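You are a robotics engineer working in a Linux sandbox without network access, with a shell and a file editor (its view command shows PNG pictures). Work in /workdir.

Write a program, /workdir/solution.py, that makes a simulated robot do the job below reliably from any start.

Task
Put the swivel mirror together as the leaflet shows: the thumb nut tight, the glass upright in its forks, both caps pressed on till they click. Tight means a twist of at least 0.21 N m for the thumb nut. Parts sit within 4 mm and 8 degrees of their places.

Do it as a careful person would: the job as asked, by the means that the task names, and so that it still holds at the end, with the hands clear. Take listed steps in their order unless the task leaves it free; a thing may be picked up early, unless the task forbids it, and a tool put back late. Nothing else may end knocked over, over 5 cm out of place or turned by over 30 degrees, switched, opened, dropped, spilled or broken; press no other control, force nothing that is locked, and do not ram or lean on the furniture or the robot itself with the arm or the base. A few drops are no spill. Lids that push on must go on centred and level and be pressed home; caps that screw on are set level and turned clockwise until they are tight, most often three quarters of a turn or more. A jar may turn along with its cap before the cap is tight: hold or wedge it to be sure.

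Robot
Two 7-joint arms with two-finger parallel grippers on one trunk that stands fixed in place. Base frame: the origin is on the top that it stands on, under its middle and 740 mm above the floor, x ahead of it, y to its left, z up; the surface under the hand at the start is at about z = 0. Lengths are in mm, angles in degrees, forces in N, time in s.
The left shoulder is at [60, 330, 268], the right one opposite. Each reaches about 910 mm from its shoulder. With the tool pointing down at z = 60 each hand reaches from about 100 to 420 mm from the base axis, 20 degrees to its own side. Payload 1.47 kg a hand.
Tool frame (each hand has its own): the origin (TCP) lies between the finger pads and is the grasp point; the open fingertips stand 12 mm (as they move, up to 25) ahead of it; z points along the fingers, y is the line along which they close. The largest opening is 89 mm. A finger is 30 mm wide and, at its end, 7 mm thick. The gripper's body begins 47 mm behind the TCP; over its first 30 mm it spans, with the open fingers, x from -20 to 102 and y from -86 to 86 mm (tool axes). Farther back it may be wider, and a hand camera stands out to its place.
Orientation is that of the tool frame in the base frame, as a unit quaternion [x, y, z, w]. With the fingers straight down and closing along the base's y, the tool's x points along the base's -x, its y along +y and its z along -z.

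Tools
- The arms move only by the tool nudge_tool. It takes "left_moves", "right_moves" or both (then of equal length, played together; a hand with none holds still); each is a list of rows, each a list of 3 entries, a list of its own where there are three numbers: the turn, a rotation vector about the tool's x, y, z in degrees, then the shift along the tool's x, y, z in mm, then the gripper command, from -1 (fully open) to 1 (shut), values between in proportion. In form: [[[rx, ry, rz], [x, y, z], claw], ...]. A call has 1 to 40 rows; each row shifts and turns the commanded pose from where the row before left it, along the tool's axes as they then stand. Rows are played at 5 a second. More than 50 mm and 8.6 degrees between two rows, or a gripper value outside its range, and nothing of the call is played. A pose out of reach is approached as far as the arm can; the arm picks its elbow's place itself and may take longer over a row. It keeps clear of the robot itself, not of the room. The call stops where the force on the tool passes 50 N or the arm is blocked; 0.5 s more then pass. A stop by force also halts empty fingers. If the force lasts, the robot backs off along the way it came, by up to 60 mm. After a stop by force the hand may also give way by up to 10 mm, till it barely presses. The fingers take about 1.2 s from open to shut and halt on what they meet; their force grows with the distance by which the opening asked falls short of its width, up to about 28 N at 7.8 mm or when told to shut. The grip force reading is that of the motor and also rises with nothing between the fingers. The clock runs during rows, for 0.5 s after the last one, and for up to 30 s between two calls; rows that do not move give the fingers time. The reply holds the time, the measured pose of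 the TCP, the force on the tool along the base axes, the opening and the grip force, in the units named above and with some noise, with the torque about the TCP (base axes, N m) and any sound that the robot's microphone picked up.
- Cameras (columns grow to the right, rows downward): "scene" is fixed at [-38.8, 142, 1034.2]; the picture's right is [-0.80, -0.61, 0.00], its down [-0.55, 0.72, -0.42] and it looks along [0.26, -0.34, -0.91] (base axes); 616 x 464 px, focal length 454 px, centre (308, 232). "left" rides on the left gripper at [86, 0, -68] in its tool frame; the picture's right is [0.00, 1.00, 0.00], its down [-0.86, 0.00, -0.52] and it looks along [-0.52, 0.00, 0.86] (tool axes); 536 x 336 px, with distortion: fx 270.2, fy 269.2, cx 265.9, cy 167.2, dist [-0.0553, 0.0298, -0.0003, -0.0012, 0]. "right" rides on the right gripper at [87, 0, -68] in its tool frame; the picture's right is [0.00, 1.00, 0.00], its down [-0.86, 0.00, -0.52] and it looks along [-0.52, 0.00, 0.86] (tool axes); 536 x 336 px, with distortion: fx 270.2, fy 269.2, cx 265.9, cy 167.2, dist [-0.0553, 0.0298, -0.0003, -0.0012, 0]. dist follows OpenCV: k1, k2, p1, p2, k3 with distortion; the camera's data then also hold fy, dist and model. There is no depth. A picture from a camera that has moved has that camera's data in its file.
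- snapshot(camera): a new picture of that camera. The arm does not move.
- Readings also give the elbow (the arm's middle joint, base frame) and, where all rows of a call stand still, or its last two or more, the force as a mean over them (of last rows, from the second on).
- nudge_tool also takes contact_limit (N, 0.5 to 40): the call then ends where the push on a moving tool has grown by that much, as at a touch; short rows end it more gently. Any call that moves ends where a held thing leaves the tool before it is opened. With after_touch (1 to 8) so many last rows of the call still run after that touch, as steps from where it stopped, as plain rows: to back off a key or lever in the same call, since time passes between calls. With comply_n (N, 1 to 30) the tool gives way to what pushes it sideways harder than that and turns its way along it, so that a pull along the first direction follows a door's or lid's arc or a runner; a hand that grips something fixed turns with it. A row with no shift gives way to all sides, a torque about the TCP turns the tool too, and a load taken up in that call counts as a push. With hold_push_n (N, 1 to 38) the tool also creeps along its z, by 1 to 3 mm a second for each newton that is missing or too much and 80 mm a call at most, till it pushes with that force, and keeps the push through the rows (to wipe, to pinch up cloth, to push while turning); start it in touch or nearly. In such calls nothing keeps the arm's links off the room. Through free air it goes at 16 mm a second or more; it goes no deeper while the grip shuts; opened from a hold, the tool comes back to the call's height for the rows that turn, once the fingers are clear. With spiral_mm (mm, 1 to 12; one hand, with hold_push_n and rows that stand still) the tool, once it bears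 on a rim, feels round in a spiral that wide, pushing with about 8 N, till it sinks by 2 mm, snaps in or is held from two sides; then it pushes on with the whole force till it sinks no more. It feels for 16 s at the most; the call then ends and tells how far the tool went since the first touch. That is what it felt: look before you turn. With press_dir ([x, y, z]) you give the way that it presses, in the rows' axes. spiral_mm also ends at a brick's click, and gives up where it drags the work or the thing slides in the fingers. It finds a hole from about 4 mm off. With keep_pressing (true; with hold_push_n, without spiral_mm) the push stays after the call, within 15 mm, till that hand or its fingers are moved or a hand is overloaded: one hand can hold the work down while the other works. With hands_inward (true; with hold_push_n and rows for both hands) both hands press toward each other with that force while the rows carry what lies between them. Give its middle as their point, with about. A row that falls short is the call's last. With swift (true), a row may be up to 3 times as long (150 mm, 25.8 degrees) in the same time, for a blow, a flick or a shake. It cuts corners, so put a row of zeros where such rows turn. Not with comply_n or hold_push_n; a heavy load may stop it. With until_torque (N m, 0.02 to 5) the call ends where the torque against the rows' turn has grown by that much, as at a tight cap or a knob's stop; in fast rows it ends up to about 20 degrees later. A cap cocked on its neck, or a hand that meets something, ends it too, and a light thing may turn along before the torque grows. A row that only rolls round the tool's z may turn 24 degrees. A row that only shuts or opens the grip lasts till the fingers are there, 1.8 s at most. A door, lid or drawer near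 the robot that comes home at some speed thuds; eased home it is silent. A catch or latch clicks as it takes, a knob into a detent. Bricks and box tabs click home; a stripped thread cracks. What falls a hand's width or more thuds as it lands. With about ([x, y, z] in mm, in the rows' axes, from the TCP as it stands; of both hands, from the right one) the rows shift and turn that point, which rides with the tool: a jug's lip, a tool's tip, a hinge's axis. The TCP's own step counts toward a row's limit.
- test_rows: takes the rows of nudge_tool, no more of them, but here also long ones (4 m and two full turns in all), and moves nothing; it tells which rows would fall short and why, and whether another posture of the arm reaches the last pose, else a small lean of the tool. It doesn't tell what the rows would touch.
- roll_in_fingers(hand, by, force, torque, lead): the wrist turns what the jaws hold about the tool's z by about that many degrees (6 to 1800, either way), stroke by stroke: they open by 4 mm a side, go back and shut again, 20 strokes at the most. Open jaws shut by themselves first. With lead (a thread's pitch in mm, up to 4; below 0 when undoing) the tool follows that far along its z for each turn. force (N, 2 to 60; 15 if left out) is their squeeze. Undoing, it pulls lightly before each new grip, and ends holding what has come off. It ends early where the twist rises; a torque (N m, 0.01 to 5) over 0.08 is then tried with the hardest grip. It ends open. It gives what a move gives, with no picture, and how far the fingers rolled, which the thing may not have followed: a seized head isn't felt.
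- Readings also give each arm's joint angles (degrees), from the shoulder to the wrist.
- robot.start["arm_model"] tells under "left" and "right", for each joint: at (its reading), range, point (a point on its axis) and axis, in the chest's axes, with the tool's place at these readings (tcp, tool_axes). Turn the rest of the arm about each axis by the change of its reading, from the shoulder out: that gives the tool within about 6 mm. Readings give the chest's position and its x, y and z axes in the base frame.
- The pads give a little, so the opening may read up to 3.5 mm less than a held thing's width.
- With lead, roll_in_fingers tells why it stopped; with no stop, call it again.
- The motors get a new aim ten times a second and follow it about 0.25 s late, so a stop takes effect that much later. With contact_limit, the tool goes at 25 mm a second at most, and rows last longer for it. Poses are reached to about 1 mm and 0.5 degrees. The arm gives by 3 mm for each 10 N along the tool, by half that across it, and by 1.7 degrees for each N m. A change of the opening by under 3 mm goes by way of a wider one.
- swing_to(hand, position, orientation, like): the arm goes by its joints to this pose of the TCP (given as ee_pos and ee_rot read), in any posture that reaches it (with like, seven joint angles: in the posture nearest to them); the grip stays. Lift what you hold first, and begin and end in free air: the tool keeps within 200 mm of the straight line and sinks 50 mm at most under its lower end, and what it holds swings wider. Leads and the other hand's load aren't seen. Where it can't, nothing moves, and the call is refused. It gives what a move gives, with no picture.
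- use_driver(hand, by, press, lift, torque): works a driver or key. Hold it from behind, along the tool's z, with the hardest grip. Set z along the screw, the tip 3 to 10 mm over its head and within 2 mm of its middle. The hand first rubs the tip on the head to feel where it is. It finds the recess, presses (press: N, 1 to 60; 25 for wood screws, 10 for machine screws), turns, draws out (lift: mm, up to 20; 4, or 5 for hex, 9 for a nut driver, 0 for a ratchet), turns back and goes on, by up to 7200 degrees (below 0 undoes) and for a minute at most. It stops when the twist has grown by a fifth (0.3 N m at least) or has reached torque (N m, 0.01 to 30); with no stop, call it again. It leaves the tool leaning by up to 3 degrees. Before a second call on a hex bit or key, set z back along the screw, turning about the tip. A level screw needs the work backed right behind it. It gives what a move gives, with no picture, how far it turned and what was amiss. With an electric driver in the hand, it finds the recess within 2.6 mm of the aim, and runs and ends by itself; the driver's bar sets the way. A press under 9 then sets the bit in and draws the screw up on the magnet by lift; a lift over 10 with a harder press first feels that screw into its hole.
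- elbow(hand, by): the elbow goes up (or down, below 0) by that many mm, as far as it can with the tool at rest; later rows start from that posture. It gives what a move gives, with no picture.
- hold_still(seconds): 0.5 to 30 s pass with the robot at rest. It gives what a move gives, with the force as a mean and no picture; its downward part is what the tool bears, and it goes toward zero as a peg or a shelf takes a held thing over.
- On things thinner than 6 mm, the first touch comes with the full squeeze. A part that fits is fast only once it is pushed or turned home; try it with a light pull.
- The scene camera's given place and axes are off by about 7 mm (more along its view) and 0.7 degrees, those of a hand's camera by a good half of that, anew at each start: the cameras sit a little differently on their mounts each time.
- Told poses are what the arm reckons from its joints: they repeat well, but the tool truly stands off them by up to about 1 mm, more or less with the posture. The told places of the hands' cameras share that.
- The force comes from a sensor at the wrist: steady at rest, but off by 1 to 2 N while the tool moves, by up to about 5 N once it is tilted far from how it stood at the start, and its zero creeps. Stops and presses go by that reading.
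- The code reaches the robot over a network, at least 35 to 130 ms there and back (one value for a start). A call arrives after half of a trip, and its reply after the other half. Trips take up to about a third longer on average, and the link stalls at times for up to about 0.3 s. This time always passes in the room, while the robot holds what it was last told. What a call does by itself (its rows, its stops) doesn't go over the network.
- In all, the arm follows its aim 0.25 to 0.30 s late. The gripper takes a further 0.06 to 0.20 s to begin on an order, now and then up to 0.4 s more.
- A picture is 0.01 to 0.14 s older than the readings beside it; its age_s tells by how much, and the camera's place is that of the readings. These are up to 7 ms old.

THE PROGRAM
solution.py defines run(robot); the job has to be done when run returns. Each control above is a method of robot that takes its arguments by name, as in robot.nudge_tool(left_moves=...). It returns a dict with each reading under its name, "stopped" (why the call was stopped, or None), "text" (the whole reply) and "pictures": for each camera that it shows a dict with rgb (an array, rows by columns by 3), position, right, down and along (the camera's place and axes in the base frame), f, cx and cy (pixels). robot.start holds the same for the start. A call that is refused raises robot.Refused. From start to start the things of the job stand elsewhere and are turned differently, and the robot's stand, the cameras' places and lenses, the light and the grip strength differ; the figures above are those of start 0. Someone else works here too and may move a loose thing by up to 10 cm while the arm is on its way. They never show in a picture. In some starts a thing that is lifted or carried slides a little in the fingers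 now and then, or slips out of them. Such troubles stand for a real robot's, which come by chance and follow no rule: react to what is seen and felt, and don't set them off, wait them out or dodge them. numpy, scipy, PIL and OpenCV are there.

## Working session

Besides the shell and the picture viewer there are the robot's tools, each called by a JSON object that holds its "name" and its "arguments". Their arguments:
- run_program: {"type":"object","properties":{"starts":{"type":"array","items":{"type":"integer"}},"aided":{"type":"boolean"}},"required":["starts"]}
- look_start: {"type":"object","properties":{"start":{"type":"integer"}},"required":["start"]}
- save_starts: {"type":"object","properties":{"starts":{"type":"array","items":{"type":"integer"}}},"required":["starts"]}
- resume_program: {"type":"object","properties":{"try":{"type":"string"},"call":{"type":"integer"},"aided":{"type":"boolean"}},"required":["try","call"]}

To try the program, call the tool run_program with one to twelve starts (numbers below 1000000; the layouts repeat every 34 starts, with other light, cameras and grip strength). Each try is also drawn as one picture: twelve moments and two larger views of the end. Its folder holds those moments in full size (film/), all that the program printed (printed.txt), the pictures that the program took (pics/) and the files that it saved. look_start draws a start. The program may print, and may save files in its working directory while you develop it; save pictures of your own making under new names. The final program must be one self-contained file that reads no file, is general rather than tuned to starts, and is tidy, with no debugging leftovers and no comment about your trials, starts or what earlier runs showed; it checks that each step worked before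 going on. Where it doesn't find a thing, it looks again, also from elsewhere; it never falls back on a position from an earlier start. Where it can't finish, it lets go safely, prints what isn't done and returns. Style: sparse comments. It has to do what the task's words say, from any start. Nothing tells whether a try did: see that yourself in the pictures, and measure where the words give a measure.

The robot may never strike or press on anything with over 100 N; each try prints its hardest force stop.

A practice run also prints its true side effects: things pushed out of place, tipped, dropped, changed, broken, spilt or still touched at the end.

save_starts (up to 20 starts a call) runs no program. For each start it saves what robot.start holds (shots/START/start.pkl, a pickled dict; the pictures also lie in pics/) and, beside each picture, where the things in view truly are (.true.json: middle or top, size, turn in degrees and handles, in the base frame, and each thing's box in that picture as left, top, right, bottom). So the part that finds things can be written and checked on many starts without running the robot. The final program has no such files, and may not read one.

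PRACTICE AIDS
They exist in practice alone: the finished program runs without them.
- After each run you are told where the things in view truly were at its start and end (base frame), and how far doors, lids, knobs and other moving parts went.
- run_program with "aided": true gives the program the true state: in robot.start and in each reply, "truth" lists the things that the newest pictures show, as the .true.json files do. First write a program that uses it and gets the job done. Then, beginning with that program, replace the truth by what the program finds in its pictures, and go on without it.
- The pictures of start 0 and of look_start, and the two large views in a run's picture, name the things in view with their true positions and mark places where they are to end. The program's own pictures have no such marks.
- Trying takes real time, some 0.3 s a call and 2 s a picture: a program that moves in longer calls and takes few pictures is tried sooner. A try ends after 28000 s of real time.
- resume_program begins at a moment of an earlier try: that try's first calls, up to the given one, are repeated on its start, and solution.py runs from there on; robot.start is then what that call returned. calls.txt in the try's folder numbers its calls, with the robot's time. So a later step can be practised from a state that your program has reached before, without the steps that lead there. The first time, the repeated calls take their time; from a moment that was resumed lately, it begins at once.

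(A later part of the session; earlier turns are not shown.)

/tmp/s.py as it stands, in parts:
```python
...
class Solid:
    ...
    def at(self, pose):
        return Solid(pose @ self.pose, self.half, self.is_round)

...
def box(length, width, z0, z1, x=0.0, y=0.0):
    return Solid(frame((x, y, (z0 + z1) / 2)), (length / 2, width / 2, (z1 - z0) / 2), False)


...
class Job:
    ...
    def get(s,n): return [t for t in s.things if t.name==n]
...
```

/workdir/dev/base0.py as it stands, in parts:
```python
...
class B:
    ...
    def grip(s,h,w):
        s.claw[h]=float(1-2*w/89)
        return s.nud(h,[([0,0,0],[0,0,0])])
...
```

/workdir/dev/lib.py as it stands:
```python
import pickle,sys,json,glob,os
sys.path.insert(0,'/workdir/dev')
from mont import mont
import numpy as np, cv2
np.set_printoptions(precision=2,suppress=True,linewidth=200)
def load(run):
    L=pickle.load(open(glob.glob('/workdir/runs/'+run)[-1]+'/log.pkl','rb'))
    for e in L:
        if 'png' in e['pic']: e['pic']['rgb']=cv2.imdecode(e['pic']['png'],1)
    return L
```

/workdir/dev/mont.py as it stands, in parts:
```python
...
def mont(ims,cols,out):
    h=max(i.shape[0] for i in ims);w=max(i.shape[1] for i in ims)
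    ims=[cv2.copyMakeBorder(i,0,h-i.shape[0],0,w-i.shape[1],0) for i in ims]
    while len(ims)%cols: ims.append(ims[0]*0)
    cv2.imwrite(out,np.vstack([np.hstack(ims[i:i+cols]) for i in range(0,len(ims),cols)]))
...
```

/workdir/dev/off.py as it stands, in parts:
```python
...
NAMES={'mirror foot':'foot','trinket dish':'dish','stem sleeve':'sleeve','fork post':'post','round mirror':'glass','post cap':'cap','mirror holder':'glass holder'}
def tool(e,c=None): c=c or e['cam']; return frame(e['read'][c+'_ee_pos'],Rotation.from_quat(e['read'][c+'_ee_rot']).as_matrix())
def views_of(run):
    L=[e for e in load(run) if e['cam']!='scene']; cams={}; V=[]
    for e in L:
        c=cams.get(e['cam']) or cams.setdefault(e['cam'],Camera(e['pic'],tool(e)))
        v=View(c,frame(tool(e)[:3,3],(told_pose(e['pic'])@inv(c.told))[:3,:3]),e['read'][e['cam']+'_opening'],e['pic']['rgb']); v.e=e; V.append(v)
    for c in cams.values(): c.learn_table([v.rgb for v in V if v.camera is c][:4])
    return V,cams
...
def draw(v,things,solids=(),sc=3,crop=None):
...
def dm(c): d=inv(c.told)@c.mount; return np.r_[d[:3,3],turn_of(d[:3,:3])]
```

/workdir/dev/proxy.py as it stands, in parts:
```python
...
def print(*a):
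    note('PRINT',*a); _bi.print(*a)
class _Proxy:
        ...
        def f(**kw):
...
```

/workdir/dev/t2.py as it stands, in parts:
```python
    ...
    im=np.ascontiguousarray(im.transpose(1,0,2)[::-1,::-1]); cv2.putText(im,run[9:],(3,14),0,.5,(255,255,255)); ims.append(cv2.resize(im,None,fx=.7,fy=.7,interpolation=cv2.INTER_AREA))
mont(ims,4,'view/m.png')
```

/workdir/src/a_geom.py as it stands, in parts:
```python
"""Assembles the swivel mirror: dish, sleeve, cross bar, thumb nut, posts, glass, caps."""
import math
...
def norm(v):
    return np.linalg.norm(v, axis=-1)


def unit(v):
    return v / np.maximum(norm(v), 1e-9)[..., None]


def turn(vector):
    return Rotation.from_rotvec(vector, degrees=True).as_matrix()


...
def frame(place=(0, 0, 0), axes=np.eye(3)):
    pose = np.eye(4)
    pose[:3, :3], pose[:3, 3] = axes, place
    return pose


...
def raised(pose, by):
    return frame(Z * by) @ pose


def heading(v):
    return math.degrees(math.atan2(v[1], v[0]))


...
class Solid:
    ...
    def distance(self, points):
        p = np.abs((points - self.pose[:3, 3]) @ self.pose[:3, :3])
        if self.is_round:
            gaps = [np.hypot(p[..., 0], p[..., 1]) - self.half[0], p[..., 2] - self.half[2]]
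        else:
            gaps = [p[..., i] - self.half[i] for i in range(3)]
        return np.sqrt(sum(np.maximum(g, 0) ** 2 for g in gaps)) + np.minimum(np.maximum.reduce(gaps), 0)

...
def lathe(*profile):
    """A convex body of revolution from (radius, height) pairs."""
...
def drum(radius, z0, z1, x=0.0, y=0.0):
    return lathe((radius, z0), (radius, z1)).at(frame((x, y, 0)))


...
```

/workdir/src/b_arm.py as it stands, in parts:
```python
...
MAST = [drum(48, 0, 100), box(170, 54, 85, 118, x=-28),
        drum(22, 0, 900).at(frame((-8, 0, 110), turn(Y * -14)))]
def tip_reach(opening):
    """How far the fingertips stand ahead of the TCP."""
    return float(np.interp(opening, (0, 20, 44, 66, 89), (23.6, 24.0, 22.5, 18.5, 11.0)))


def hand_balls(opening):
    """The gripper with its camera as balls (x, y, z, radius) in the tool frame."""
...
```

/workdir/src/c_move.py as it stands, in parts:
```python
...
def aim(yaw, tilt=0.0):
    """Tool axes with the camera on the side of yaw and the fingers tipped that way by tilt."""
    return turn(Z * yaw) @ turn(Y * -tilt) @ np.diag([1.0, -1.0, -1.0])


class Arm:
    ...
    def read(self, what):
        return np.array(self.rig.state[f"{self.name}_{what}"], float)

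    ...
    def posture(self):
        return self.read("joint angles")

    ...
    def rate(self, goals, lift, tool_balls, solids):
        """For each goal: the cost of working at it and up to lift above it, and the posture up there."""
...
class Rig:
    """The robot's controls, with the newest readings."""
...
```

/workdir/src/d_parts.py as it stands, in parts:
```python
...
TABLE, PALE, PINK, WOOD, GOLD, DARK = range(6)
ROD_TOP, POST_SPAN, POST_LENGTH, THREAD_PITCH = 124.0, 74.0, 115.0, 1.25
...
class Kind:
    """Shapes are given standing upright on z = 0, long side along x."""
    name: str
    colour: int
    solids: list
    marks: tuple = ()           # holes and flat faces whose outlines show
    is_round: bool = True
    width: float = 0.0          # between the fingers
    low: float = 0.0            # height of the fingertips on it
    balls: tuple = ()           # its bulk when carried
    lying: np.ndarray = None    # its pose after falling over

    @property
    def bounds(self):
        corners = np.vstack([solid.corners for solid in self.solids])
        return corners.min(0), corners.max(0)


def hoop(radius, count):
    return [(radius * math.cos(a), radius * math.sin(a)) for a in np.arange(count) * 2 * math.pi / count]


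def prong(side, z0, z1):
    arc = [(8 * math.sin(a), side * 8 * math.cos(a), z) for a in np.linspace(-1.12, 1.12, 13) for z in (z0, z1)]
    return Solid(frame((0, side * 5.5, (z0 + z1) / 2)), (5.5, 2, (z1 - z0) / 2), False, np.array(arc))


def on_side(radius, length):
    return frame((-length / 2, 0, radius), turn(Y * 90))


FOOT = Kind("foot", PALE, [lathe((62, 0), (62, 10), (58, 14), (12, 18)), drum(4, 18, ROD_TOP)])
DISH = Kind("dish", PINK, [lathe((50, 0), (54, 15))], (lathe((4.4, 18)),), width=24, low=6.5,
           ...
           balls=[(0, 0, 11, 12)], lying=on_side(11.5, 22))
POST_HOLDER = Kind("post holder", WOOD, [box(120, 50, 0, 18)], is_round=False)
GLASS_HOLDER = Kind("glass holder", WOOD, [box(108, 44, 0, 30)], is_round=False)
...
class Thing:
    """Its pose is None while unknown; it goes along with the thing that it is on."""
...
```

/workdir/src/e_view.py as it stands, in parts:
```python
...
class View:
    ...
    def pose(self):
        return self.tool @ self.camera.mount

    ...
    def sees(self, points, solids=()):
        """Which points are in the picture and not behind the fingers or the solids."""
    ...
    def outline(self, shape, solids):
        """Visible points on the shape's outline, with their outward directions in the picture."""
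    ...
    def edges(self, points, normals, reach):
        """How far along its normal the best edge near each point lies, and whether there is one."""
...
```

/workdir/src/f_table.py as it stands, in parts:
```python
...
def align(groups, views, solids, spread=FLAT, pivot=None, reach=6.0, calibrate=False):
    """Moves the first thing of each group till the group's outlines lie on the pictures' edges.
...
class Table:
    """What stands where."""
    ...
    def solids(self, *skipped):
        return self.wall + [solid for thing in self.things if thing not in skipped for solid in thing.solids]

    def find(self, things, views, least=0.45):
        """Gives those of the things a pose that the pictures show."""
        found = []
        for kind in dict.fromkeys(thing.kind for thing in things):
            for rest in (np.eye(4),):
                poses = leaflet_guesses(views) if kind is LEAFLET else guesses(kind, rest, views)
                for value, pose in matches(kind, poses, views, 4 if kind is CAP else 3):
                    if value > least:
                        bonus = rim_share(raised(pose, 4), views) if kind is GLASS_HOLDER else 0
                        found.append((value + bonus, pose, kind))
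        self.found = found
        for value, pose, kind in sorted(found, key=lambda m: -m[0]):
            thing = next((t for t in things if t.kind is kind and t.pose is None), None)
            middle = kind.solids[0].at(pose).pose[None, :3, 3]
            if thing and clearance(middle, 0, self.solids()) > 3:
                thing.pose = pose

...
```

```bash
cd /workdir && cat >> dev/off.py <<'E'
def surveyed(V):
    S=V[:8]; tb=Table()
    for reach in(10,3):
        big=[tb.dish,tb.bar,*tb.holders]
        for t in big: t.pose=None
        tb.find(big,S)
        q=align([[t] for t in big if t.pose is not None],S,tb.solids(*big)+MAST,(10,10,.3,0,0,5),reach=reach,calibrate=True)
    tb.find([t for t in tb.things if t.pose is None and t.on is None],S); return tb
E
cat > dev/t3.py <<'E'
from off import *
ims=[]
for k,run in enumerate(sys.argv[1:]):
    V,cams=views_of(run); tb=surveyed(V); P=[]; p0=tb.dish.pose
    D=[v for v in V[8:] if v.sees(p0[None,:3,3]+Z*18)[0] and norm(v.tool[:2,3]-p0[:2,3])<60]
    for v in D:
        tb.dish.pose=frame(p0[:3,3]*(1,1,0)); q=align([[tb.dish]],[v],[],(5,5,0,0,0,0),reach=8); P.append((*tb.dish.pose[:2,3],q))
    if len(D)>2:
      P=np.array(P); c=D[0].camera; m1=dm(c); tb.dish.pose=p0; align([[tb.dish]],D,[],(5,5,2,0,0,0),reach=4); z=tb.dish.pose[2,3]
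      align([[tb.dish]],D,[],(5,5,1,0,0,0),reach=4,calibrate=abs(D[0].opening-89)<1); print(run,len(D),D[0].opening,'dev',norm(P[:,:2]-P[:,:2].mean(0)),'q',P[:,2].min().round(2),'z %.2f'%z,'dmount',dm(c)-m1)
    if k<3:
      for th in(tb.dish,tb.foot,tb.glass,*tb.caps,tb.nut):
        c=th.solids[0].pose[None,:3,3]; vs=[v for v in V[8:] if v.sees(c)[0]]
        if not vs: continue
        v=min(vs,key=lambda v:norm(v.pose[:3,3]-c[0]))
        if norm(v.pose[:3,3]-c[0])>(170 if th.kind in(CAP,NUT) else 300): continue
        q=align([[th]],[v],tb.solids(th),(5,5,0,0,0,3),reach=8); im=draw(v,[th],tb.solids(th),sc=4 if th.kind in(CAP,NUT) else 2,crop=320); cv2.putText(im,'%.2f'%q,(3,14),0,.5,(0,255,255)); ims.append(im)
mont(ims[:12],4,'view/m.png')
E
python3 dev/t3.py 007_start{0,15,4,9,11,1,20,25,27,28,33}
```

```text
007_start0 3 88.9 dev [0.07 0.1  0.11] q 1.0 z 0.33 dmount [ 0.04 -0.19  0.1  -0.13 -0.03 -0.03]
007_start15 5 88.8 dev [0.41 0.23 0.49 0.26 0.53] q 1.0 z -0.90 dmount [-0.32 -0.06  0.11 -0.06  0.1  -0.14]
007_start4 5 88.9 dev [0.21 0.12 0.08 0.41 0.02] q 1.0 z 0.10 dmount [ 0.1  -0.08  0.01 -0.04 -0.05 -0.02]
007_start9 4 88.8 dev [0.67 0.38 0.59 0.5 ] q 1.0 z -0.02 dmount [ 0.81  0.26  1.22 -0.01 -0.13  0.07]
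007_start11 3 88.7 dev [0.11 0.12 0.04] q 1.0 z 0.02 dmount [-0.01 -0.08  0.07 -0.05  0.03  0.05]
007_start1 5 88.8 dev [0.35 0.32 0.2  0.04 0.07] q 1.0 z -0.19 dmount [ 0.05 -0.2   0.1  -0.13 -0.02 -0.01]
007_start20 4 88.8 dev [0.09 0.1  0.12 0.11] q 1.0 z 0.11 dmount [-0.03 -0.19  0.07 -0.1   0.02  0.03]
007_start25 4 88.8 dev [0.21 0.11 0.4  0.53] q 1.0 z 1.03 dmount [ 0.13 -0.16 -0.02 -0.09 -0.07 -0.04]
007_start28 3 88.9 dev [0.08 0.05 0.07] q 1.0 z 0.06 dmount [ 0.04 -0.09  0.07 -0.08 -0.01  0.01]
007_start33 4 88.8 dev [0.21 0.14 0.09 0.09] q 1.0 z 0.02 dmount [-0.15 -0.04  0.09 -0.03  0.08  0.  ]
```

View /workdir/view/m.png

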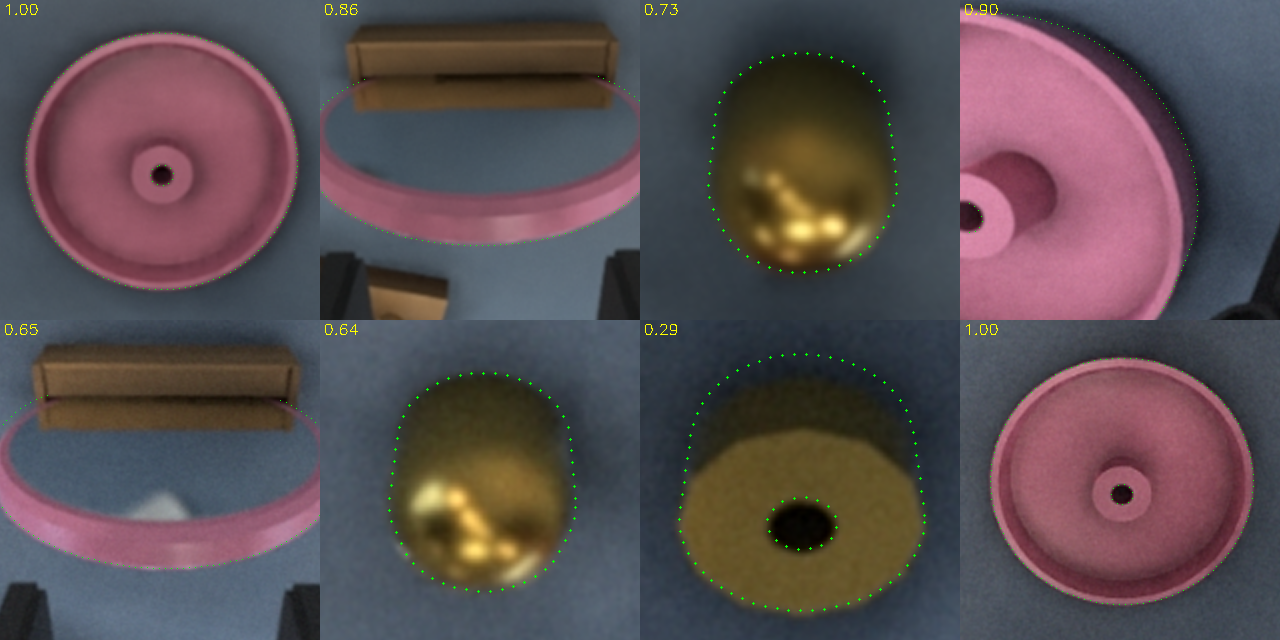

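```bash
cd /workdir && cat > dev/t4.py <<'E'
from off import *
data={}
for run in sys.argv[1:]:
    V,cams=views_of(run); tb=surveyed(V)
    for th in(tb.dish,tb.foot,tb.glass,*tb.caps,tb.nut,tb.bar,tb.sleeve,*tb.holders):
        c=th.solids[0].pose[None,:3,3]
        for v in V[8:]:
            if v.sees(c)[0] and norm(v.pose[:3,3]-c[0])<(200 if th.kind in(CAP,NUT) else 330):
                v.e=None; data.setdefault(th.name,[]).append((v,th.pose,tb.solids(th)))
pickle.dump(data,open('/tmp/close.pkl','wb')); print({k:len(v) for k,v in data.items()})
ims=[]
for n,k,sc in(('thumb nut',NUT,4),('foot',FOOT,2)):
    for v,p,so in sorted(data[n],key=lambda d:unit(d[0].pose[:3,3]-d[1][:3,3])[2])[::2][:4 if k is NUT else 8]:
        th=Thing(k,None,p); q=align([[th]],[v],so,(5,5,0,0,0,3),reach=6); im=draw(v,[th],so,sc=sc,crop=320); cv2.putText(im,'%.2f'%q,(3,14),0,.5,(0,255,255)); ims.append(im)
mont(ims,4,'view/m.png')
E
python3 dev/t4.py 007_start{0,15,4,9,11,1,20,25,27,33}
```

```text
{'dish': 47, 'glass': 11, 'cap': 7, 'cross bar': 35, 'glass holder': 14, 'thumb nut': 11, 'sleeve': 17, 'post holder': 4, 'foot': 3}
```

View /workdir/view/m.png

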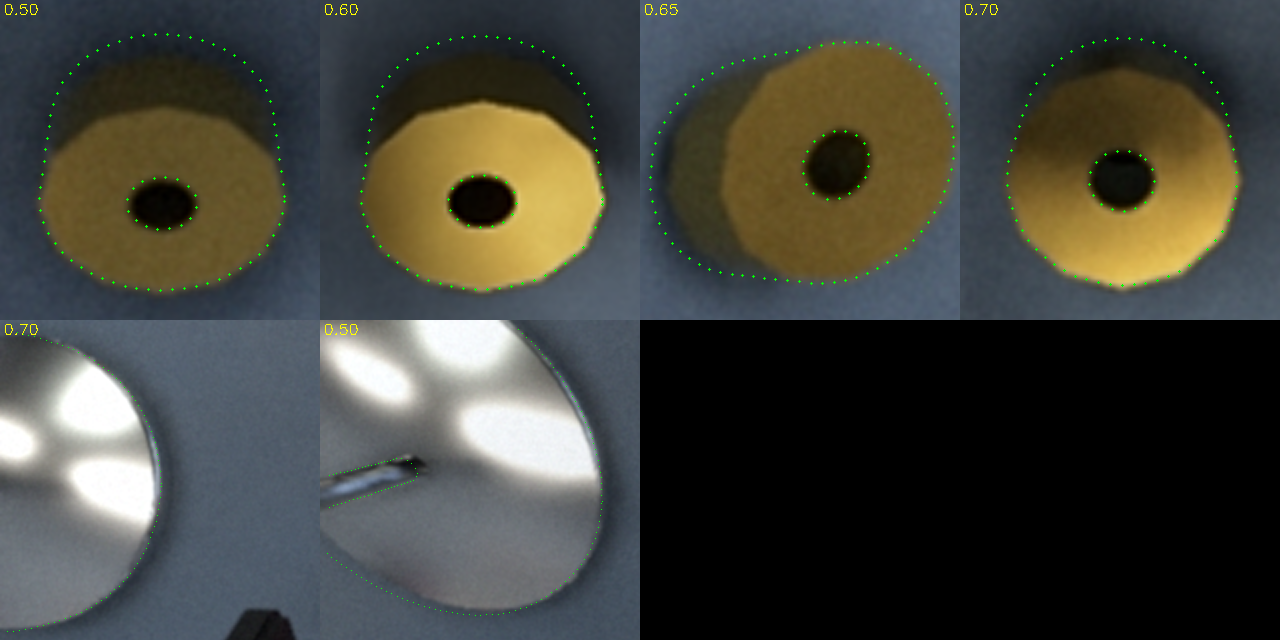

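```bash
cd /workdir && cat > dev/t5.py <<'E'
from off import *
from scipy.optimize import minimize
import dataclasses
data=pickle.load(open('/tmp/close.pkl','rb'))
def metric(kind,D,spread):
    tot=[]
    for v,p,so in D:
        vs=v if isinstance(v,list) else [v]
        th=Thing(kind,None,p); so=[s for s in so if s.distance(p[:3,3])<120]; align([[th]],vs,so,spread,reach=4)
        for v in vs:
          for sh in th.shapes:
            P,n=v.outline(sh,so+th.solids)
            if len(P): o,f=v.edges(P,n,3); tot.append(np.where(f,np.minimum(np.abs(o),1.5),1.5))
    return np.concatenate(tot).mean()
def opt(name,kind,f,x0,D,spread=(5,5,0,0,0,3)):
    g=lambda x:metric(dataclasses.replace(kind,**f(x)),D,spread); x0=np.array(x0,float)
    r=minimize(g,x0,method='Nelder-Mead',options=dict(maxfev=25*len(x0),initial_simplex=np.vstack([x0,x0-np.eye(len(x0))*.7]),xatol=.03,fatol=1e-3)); print(name,len(D),'%.3f -> %.3f'%(g(x0),r.fun),r.x,flush=True)
flat=lambda D:[(v,raised(p,-p[2,3]),s) for v,p,s in D]
if sys.argv[1]=='a':
  opt('nut',NUT,lambda x:dict(solids=[drum(x[0],x[1],15)],marks=(lathe((x[2],15)),lathe((x[0],15)))),[14.8,4,4.2],flat(data['thumb nut']))
  opt('cap',CAP,lambda x:dict(solids=[lathe((x[0],0),*[(x[0]*math.cos(a),x[1]+(x[2]-x[1])*math.sin(a)) for a in np.linspace(0,1.4,6)])]),[11.5,13,22],flat(data['cap']))
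  opt('dish',DISH,lambda x:dict(solids=[lathe((x[0],0),(x[1],x[2]))],marks=(lathe((x[3],18)),)),[50,54,15,4.4],flat(data['dish'][::2]))
  opt('sleeve',SLEEVE,lambda x:dict(solids=[drum(x[0],0,x[1])],marks=(lathe((x[2],60)),)),[11,60,4.5],flat(data['sleeve']))
else:
  opt('bar',BAR,lambda x:dict(solids=[box(x[0],x[1],0,16)],marks=(lathe((x[2],16)),*(box(x[3],x[4],16,16,s*x[5]) for s in(-1,1)))),[176,22,4.4,6.8,12.8,74],flat(data['cross bar'][::3]))
  opt('glass',GLASS,lambda x:dict(solids=[lathe((x[0],-7),(x[2],-x[1]),(x[2],x[1]),(x[0],7)).at(frame(Z*60,turn(X*90)))]),[58,4,60],data['glass'],(3,3,.5,1,1,2))
  D=[]
  for run in('007_start4','007_start20','007_start33'):
    V,c=views_of(run); tb=surveyed(V); D.append((V[:8],tb.foot.pose,[]))
  opt('foot',FOOT,lambda x:dict(solids=[lathe((x[0],x[1]))]),[62,10],D)
E
python3 dev/t5.py a & python3 dev/t5.py b; wait
```

```text
nut 11 0.383 -> 0.334 [14.72  4.05  4.08]
cap 7 0.777 -> 0.383 [10.89 13.87 21.93]
bar 12 0.288 -> 0.241 [175.18  21.91   4.52   6.43  12.48  73.76]
dish 24 0.272 -> 0.183 [49.73 54.17 15.05  4.23]
glass 11 0.207 -> 0.185 [57.36  4.21 59.96]
sleeve 17 0.222 -> 0.173 [11.11 59.99  4.33]
foot 3 0.770 -> 0.407 [61.2   7.55]
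```

```bash
cd /workdir && python3 - <<'E'
s=open('src/d_parts.py').read()
a=s.index('FOOT = Kind'); b=s.index('POST_HOLDER = Kind')
s=s[:a]+'''FOOT = Kind("foot", PALE, [lathe((61.3, 7.6), (12, 18)), drum(4, 18, ROD_TOP)])
DISH = Kind("dish", PINK, [lathe((49.8, 0), (54.1, 15))], (lathe((4.3, 18)),), width=24, low=6.5, tilts=(42, 55),
            balls=[(x, y, 12, 11) for x, y in [(0, 0), *hoop(22, 6), *hoop(44, 16)]])
SLEEVE = Kind("sleeve", PALE, [drum(11, 0, 60)], (lathe((4.3, 60)),), width=22, low=30,
              balls=[(0, 0, z, 12) for z in (12, 30, 50)], lying=on_side(11, 60))
BAR = Kind("cross bar", PINK, [box(175.6, 22, 0, 16)],
           (lathe((4.4, 16)), *(box(6.5, 12.5, 16, 16, x) for x in (-POST_SPAN, POST_SPAN))),
           is_round=False, width=22, low=3, yaws=(0, 180), balls=[(x, 0, 11, 11) for x in range(-80, 81, 16)])
NUT = Kind("thumb nut", GOLD, [drum(14.7, 4, 15)], (lathe((4.1, 15)), lathe((14.7, 15))), width=28.5, low=5,
           balls=[(0, 0, 15, 15)], lying=on_side(14, 19))
POST = Kind("post", PALE, [drum(8, 15, 94), box(6, 12, 0, 15), *(prong(s, 94, POST_LENGTH) for s in (-1, 1))],
            tuple(prong(s, POST_LENGTH, POST_LENGTH) for s in (-1, 1)), is_round=False, width=16, low=66,
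            balls=[(0, 0, z, 9) for z in range(9, 110, 11)], lying=on_side(8, POST_LENGTH))
GLASS = Kind("glass", PINK,
             [lathe((57.4, -7), (60, -4.2), (60, 4.2), (57.4, 7)).at(frame(Z * 60, turn(X * 90))),
              *(drum(3, 65, 83).at(frame(Z * 60, turn(Y * side))) for side in (-90, 90))],
             is_round=False, width=14, low=92, yaws=(0, 180),
             balls=[(x, 0, 60 + z, 9) for x, z in hoop(52, 24) + hoop(26, 8)]
             + [(x, 0, 60, 5) for x in (-79, -68, 68, 79)])
CAP = Kind("cap", GOLD, [lathe((11, 0), (11, 14), (10.3, 16.7), (8.4, 19.2), (5.5, 20.9), (1.9, 21.9))],
           width=23, low=3, balls=[(0, 0, 12, 12)], lying=on_side(11.5, 22))
'''+s[b:]
s=s.replace('''    balls: tuple = ()  ''','''    yaws: tuple = tuple(range(0, 360, 15))
    tilts: tuple = (0, 15, 30, 42, 55, -15, -32)
    balls: tuple = ()  ''')
open('src/d_parts.py','w').write(s)
s=open('src/f_table.py').read()
s=s.replace("if kind is GLASS_HOLDER else 0\n","if kind is GLASS_HOLDER else 0.08 * (kind is NUT)\n")
open('src/f_table.py','w').write(s)
E
cat > src/g_plan.py <<'E'
# ---------------------------------------------------------------- planning

PICK_LIFT, HOVER = 60.0, 30.0
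PICK_SPARE, PLACE_SPARE = 20.0, 12.0


@dataclass
class Seat:
    """Where a part belongs on its base, and how far it slides in to get there."""
    base: Thing
    local: np.ndarray
    depth: float

    @property
    def pose(self):
        pose = self.base.pose @ self.local
        return frame(pose[:3, 3], turn(Z * heading(pose[:3, 0])))


@dataclass
class Reach:
    """One way for an arm to hold a part: the tool in the part's frame, and the posture above it."""
    arm: Arm
    cost: float
    grip: np.ndarray
    posture: np.ndarray


def grip_pose(kind, yaw, tilt):
    axes, slant = aim(yaw, tilt), math.radians(abs(tilt))
    aside = 0 if kind is GLASS else -9 * np.clip(tilt / 30, -1, 1)
    point = Z * (kind.low + 6 * math.cos(slant) + (15 - abs(aside)) * math.sin(slant))
    if kind is GLASS:
        point = Z * 60 - axes[:, 2] * (kind.low - 54)
    return frame(point - axes @ (aside, 0, tip_reach(kind.width) - 6), axes)


def reaches(arm, kind, pose, lift, spare, solids, tilt):
    """The cheapest reach for each way that the part can sit in the hand at this tilt."""
    grips = [grip_pose(kind, yaw, tilt) for yaw in kind.yaws]
    costs, postures = arm.rate(pose @ np.array(grips), lift, hand_balls(kind.width + spare), solids)
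    best = {}
    for index in np.argsort(costs)[:np.isfinite(costs).sum()]:
        best.setdefault(0 if kind.is_round else kind.yaws[index] % 180,
                        Reach(arm, costs[index], grips[index], postures[index]))
    return best


class Planner:
    def __init__(self, rig, table):
        self.rig, self.table = rig, table

    def picks(self, arm, part, tilt):
        return reaches(arm, part.kind, part.pose, PICK_LIFT, PICK_SPARE, self.table.solids(part), tilt)

    def places(self, arm, part, seat, tilt):
        solids = self.table.solids(part, *([seat.base] if part.kind is CAP else []))
        return reaches(arm, part.kind, seat.pose, seat.depth + HOVER, PLACE_SPARE, solids, tilt)

    def direct(self, part, seat):
        """The best (cost, pick, place) with one grip, or None."""
        best = None
        for tilt, arm in product((0,) if part.kind is NUT else part.kind.tilts, self.rig.arms):
            extra = (abs(tilt) - part.kind.tilts[0]) / (12 if tilt > 0 else 7)
            if best and best[0] < extra + 2.5:
                continue
            picks = self.picks(arm, part, tilt)
            places = self.places(arm, part, seat, tilt) if picks else {}
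            for key in picks.keys() & places.keys():
                cost = picks[key].cost + places[key].cost + extra
                if best is None or cost < best[0]:
                    best = cost, picks[key], places[key]
        return best

    def seats(self, part):
        table = self.table
        if part.kind is POST:
            seats = [Seat(table.bar, frame((x, 0, 1)), 15) for x in (-POST_SPAN, POST_SPAN)]
        elif part.kind is CAP:
            seats = [Seat(post, frame(Z * (POST_LENGTH - 9)), 9) for post in table.posts]
        elif part.kind is GLASS:
            seats = [Seat(table.bar, frame(Z * 38), 21)]
        else:
            height = {DISH: 18, SLEEVE: 36, BAR: 96, NUT: 120}[part.kind]
            seats = [Seat(table.foot, frame(Z * height), ROD_TOP - height)]
        return [seat for seat in seats if not any(
            other.kind is part.kind and other.on is seat.base and norm((other.local - seat.local)[:3, 3]) < 20
            for other in table.parts if other is not part)]


E
cat > dev/t6.py <<'E'
from off import *
exec(open('src/g_plan.py').read())
import re
def layouts():
    out={}
    for l in open('dev/starts.txt'):
        if l.startswith('=='): cur=out.setdefault(int(l.split()[1]),[]); continue
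        m=re.match(r'\s+([a-z ]+) (\[.*?\]) (\[.*?\]) (-?\d+)',l)
        if m: c=eval(m[2]); cur.append((NAMES.get(m[1],m[1]),frame((c[0],c[1],0),turn(Z*int(m[4])))))
    return out
class R: pass
def setup(s,LY):
    r=R(); r.start=pickle.load(open(f'shots/{s}/start.pkl','rb')); rig=Rig(r); tb=Table()
    for n,p in LY[s]:
        t=next((t for t in tb.things if t.name==n and t.on is None and t.pose is None),None)
        if t: t.pose=p
    return rig,tb
if __name__=='__main__':
  LY=layouts()
  for s in eval(sys.argv[1]):
    rig,tb=setup(s,LY); pl=Planner(rig,tb); o=[]; t0=time.time()
    if tb.foot.pose is None: print(s,'no foot'); continue
    for part in tb.parts:
        seats=pl.seats(part)
        if part.pose is None: o.append(part.name[:4]+':?'); seat=seats[0]
        else:
            b,seat=min(((pl.direct(part,x),x) for x in seats),key=lambda m:m[0][0] if m[0] else 1e9)
            o.append(part.name[:4]+(':%s%.0f/%.0f'%(b[1].arm.name[0],np.degrees(np.arcsin(b[1].grip[2,0])),b[0]) if b else ':NONE'+str(part.pose[:2,3])))
        part.on,part.local=seat.base,seat.local
    print(s,*[x for x in o if not re.search(r'[lr]-?0/[23]$',x)],'t%.0f'%(time.time()-t0),flush=True)
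E
python3 dev/t6.py "range(0,34,2)" > /tmp/a & python3 dev/t6.py "range(1,34,2)" > /tmp/b; wait; sort -n /tmp/a /tmp/b
```

```text
0 dish:r42/6 slee:l0/5 cros:r0/5 post:r-15/5 cap:l15/6 cap:r0/4 t5
1 dish:l42/5 cros:r0/5 thum:NONE[103.  43.] post:l15/4 cap:r0/5 cap:r55/9 t3
2 dish:r42/5 cros:l0/6 cap:l0/4 cap:l0/4 t2
3 dish:l42/5 cros:r0/6 post:? post:? glas:? cap:l0/4 cap:r0/4 t2
4 dish:l42/5 slee:? cros:l0/5 thum:? post:l-15/6 post:r-15/6 glas:? cap:r-32/9 cap:r0/5 t7
5 dish:l42/6 cros:l-15/7 cap:r15/8 cap:r0/4 t5
6 dish:l42/5 cros:l0/5 post:? post:? cap:r0/5 cap:r0/4 t2
7 dish:r42/5 cros:l0/5 glas:? cap:r15/5 cap:l0/4 t3
8 dish:l42/5 cros:r0/5 cap:r0/4 cap:? t2
9 dish:l42/7 slee:l15/5 cros:l0/6 thum:NONE[183. 466.] cap:l0/4 cap:? t2
10 dish:l42/5 cros:l0/6 glas:? cap:l0/4 cap:r55/11 t3
11 dish:l42/5 cros:r0/5 thum:r0/13 cap:r0/4 cap:r0/4 t2
12 dish:l42/6 cros:r0/5 cap:l0/5 cap:r0/4 t3
13 dish:r42/5 cros:l0/5 glas:? cap:l0/4 cap:l15/7 t3
14 dish:r42/5 cros:r0/5 cap:l0/5 cap:r0/5 t3
15 dish:r42/6 slee:r0/4 cros:l0/6 cap:r0/5 cap:r0/4 t3
16 dish:r42/5 cros:l0/6 cap:r0/4 cap:? t2
17 dish:l42/5 cros:l0/6 cap:r0/5 cap:r0/4 t3
18 dish:l42/5 cros:r0/5 post:r15/4 post:r15/4 glas:? cap:r0/4 cap:r0/4 t2
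19 dish:r42/5 slee:l0/5 cros:? thum:NONE[146. 264.] cap:l0/4 cap:l0/4 t2
20 dish:r42/5 cros:l0/5 thum:NONE[ 80. 424.] cap:r0/4 cap:r0/5 t3
21 dish:r42/5 slee:r15/5 cros:l0/6 cap:r0/4 cap:r0/4 t2
22 dish:r42/6 cros:l0/6 post:l15/4 cap:r0/4 cap:r-15/6 t4
23 dish:r42/6 cros:r0/7 cap:r0/4 cap:r0/4 t2
24 dish:l42/5 cros:l0/5 thum:? cap:l0/4 cap:r0/4 t2
25 dish:l42/5 cros:l0/5 thum:l0/4 glas:l15/3 cap:l0/4 cap:r55/26 t2
26 dish:l42/5 cros:? post:? post:? glas:? cap:r15/5 cap:r-15/6 t2
27 dish:r42/5 cros:r0/5 thum:l0/6 glas:? cap:r0/4 cap:r0/4 t2
28 dish:l42/5 slee:? cros:l0/5 cap:r15/6 cap:r0/4 t3
29 dish:l42/5 cros:l0/5 thum:? post:? post:? glas:? cap:r30/7 cap:r0/4 t2
30 dish:l42/5 cros:l0/5 glas:l15/3 cap:l0/4 cap:r30/7 t3
31 dish:? cros:l0/5 post:? post:? glas:? cap:l0/4 cap:r0/4 t1
32 dish:r42/5 cros:l0/5 post:l15/3 cap:r0/4 cap:r0/4 t2
33 dish:l42/5 cros:l0/5 post:l15/4 cap:r0/4 cap:r0/4 t2
```

```bash
cd /workdir && cat > dev/t7.py <<'E'
from t6 import *
LY=layouts()
for s,n in((1,'nut'),(9,'nut'),(19,'nut'),(20,'nut'),(11,'nut'),(4,0),(25,1),(10,1)):
    rig,tb=setup(s,LY); pl=Planner(rig,tb); th=tb.nut if n=='nut' else tb.caps[n]
    print(s,th.pose[:2,3])
    for arm in rig.arms:
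      for tilt in (0,15,30,42,55,62,-15,-32):
        for r in pl.picks(arm,th,tilt).values(): print('   ',arm.name,tilt,'%.1f'%r.cost,r.posture.round())
E
python3 dev/t7.py
```

```text
1 [103.  43.]
    left 15 4.5 [  77.  -13.   -3.  154.   13.   50. -144.]
    left 30 3.3 [  69.   -6.   -3.  149.   27.   60. -147.]
    left 42 2.4 [  66.   -8.  -11.  156.   46.   58. -143.]
    left 55 2.3 [  14.   10.   36.  143.   37.   72. -153.]
    left 62 2.0 [ -34.   31.   74.  151.   28.   58. -139.]
    left -15 4.1 [ 70. -29.  11. 172.  32.  29. 114.]
    left -32 1.5 [ 74. -15. -12. 160.  39.  49.  49.]
    right 15 4.5 [ 82.  -6.  -3. 150.  26.  34. -94.]
    right 30 3.1 [  70.   -0.   -1.  144.   42.   48. -128.]
    right 42 2.0 [  58.   11.    5.  133.   40.   65. -144.]
    right 55 2.0 [  52.   26.    9.  117.   33.   83. -152.]
    right 62 2.3 [  49.   31.   10.  112.   33.   88. -153.]
    right -15 3.6 [ 80.   5.   1. 134.   6.  56.  16.]
    right -32 1.4 [ 65.   9.   5. 131.  28.  63.  36.]
9 [183. 466.]
    left 15 2.2 [-66. -38.  27. 170.  13.  60. 151.]
    left 30 1.9 [ -66.  -34.  -11.  172.   21.   61. -138.]
    left 42 1.9 [-74. -28.  61. 162.  -4.  65. 139.]
    left 55 2.2 [ -33.  -32.  -74.  167.   11.   62. -137.]
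    left 62 2.3 [ -42.  -36.  -82.  172.   11.   59. -137.]
    left -15 1.2 [-49. -34.  -1. 170.   1.  59.   5.]
    left -32 1.0 [-46. -14.   1. 156.  -3.  70.  -3.]
    right 30 3.9 [ 61.  72.  41.  45. -24.  46. -34.]
    right 42 2.3 [ 64.  61.  23.  64.  19.  26. -60.]
    right 55 3.1 [  76.   65.  -10.   54.   77.   53. -102.]
    right 62 5.1 [ 74.  60.   7.  85.  -7. -26.  -3.]
    right -32 2.9 [ 59.  71.  41.  50. -23.  42. 146.]
19 [146. 264.]
    left 42 4.2 [  54.  -37.  -55.  168.  -10.   75. -143.]
    left 55 4.0 [  4. -17.  71. 160.  -3.  78. 159.]
    left 62 3.7 [-22. -21. 100. 155.   0.  81. 156.]
    left -32 2.8 [ 47. -33.   2. 171.  -5.  74.  -9.]
    right 15 7.5 [ 79.  26.   2. 112.   3.  28. -11.]
    right 30 4.9 [ 90.  23.  -9. 125.  -9.   3.  16.]
    right 42 3.2 [ 31.  35.  48. 130.   3. -10. -42.]
    right 55 2.4 [  50.   57.   22.   69.   31.   83. -124.]
    right 62 4.6 [  37.   70.   47.   65.   13.   83. -115.]
    right -15 7.6 [72. 39.  7. 85. 10. 64. 58.]
    right -32 2.9 [ 35.  33.  45. 120.   5.  14. 125.]
20 [ 80. 424.]
    left 55 4.5 [  34.   13. -102.  156.    6.   83.  168.]
    left 62 3.0 [  8.  23. -75. 151.  11.  87. 160.]
    left -32 3.5 [-80. -36.  -0. 172.   1.  76.   1.]
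11 [72. 87.]
    left 0 11.0 [ 87. -33.   0. 172.   0.  41. 105.]
    left 15 4.4 [  64.  -35.   16.  172.   34.   46. -110.]
    left 30 2.1 [  80.  -31.  -17.  172.   30.   46. -119.]
    left 42 2.4 [  73.  -22.  -20.  168.   41.   55. -138.]
    left 55 2.6 [ -45.   12.   92.  155.   33.   67. -150.]
    left 62 2.3 [ -29.   22.   73.  152.   27.   67. -147.]
    left -15 2.6 [ 84. -35.  -9. 174.  15.  41.  83.]
    left -32 2.0 [ 79. -30. -18. 172.  32.  47.  58.]
    right 0 11.1 [ 50.   4.  38. 139.  -4.  38.  73.]
    right 15 3.9 [  79.    7.    3.  133.   18.   48. -128.]
    right 30 2.0 [  72.   17.    7.  119.   21.   67. -147.]
    right 42 1.9 [  66.   26.    9.  110.   23.   79. -150.]
    right 55 2.0 [  53.   24.   12.  121.   44.   74. -146.]
    right 62 2.0 [  50.   29.   13.  118.   45.   79. -148.]
    right -15 1.7 [ 80.   9.   3. 129.  14.  52.  41.]
    right -32 1.9 [ 68.  15.   8. 124.  28.  63.  40.]
4 [  97. -437.]
    right 42 3.2 [ -69.  -42.  -55.  172.   -9.   73. -136.]
    right 55 3.1 [ 22.  23. -88. 152.  14.  85. 161.]
    right 62 2.7 [-152.   27.   71.  147.  -13.   88. -158.]
    right -32 1.6 [-76. -31.  -1. 169.   2.  73.   4.]
25 [884. -51.]
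    right 55 16.2 [ 34.  76. -32.  50. -11.  10.  51.]
    right 62 19.7 [ 41.  80. -46.  55.  -5.   1.  59.]
10 [616.  14.]
    left 0 1.6 [30. 41. -0. 81. -0. 57.  6.]
    left 15 2.3 [  25.   55.    4.   55.    5.   82. -148.]
    left 30 3.4 [ -8.  51.  40.  82.   0.  57. -93.]
    left 42 3.5 [ -14.   56.   45.   80.    6.   59. -100.]
    left 55 3.7 [  -4.   55.   26.   75.   35.   70. -118.]
    left 62 11.7 [ 60.  71. -25.  48. -32.  91. 119.]
    left -15 1.5 [27. 58.  2. 50.  3. 86. 19.]
    left -32 3.4 [ 7. 45. 17. 81. 23. 60. 73.]
    right 0 1.6 [32. 45.  0. 76.  0. 60. 26.]
    right 15 2.1 [34. 35. -2. 97. -3. 34. 14.]
    right 30 3.2 [  17.   62.   13.   48.   15.   85. -120.]
    right 42 3.2 [  -4.   64.   43.   61.    3.   74. -105.]
    right 55 3.0 [  -3.   55.   27.   77.   37.   64. -116.]
    right 62 6.8 [   3.   75.   26.   41.   32.   92. -116.]
    right -15 1.6 [24. 55.  6. 56.  7. 78. 50.]
    right -32 3.4 [16. 64. 14. 44. 16. 88. 60.]
```

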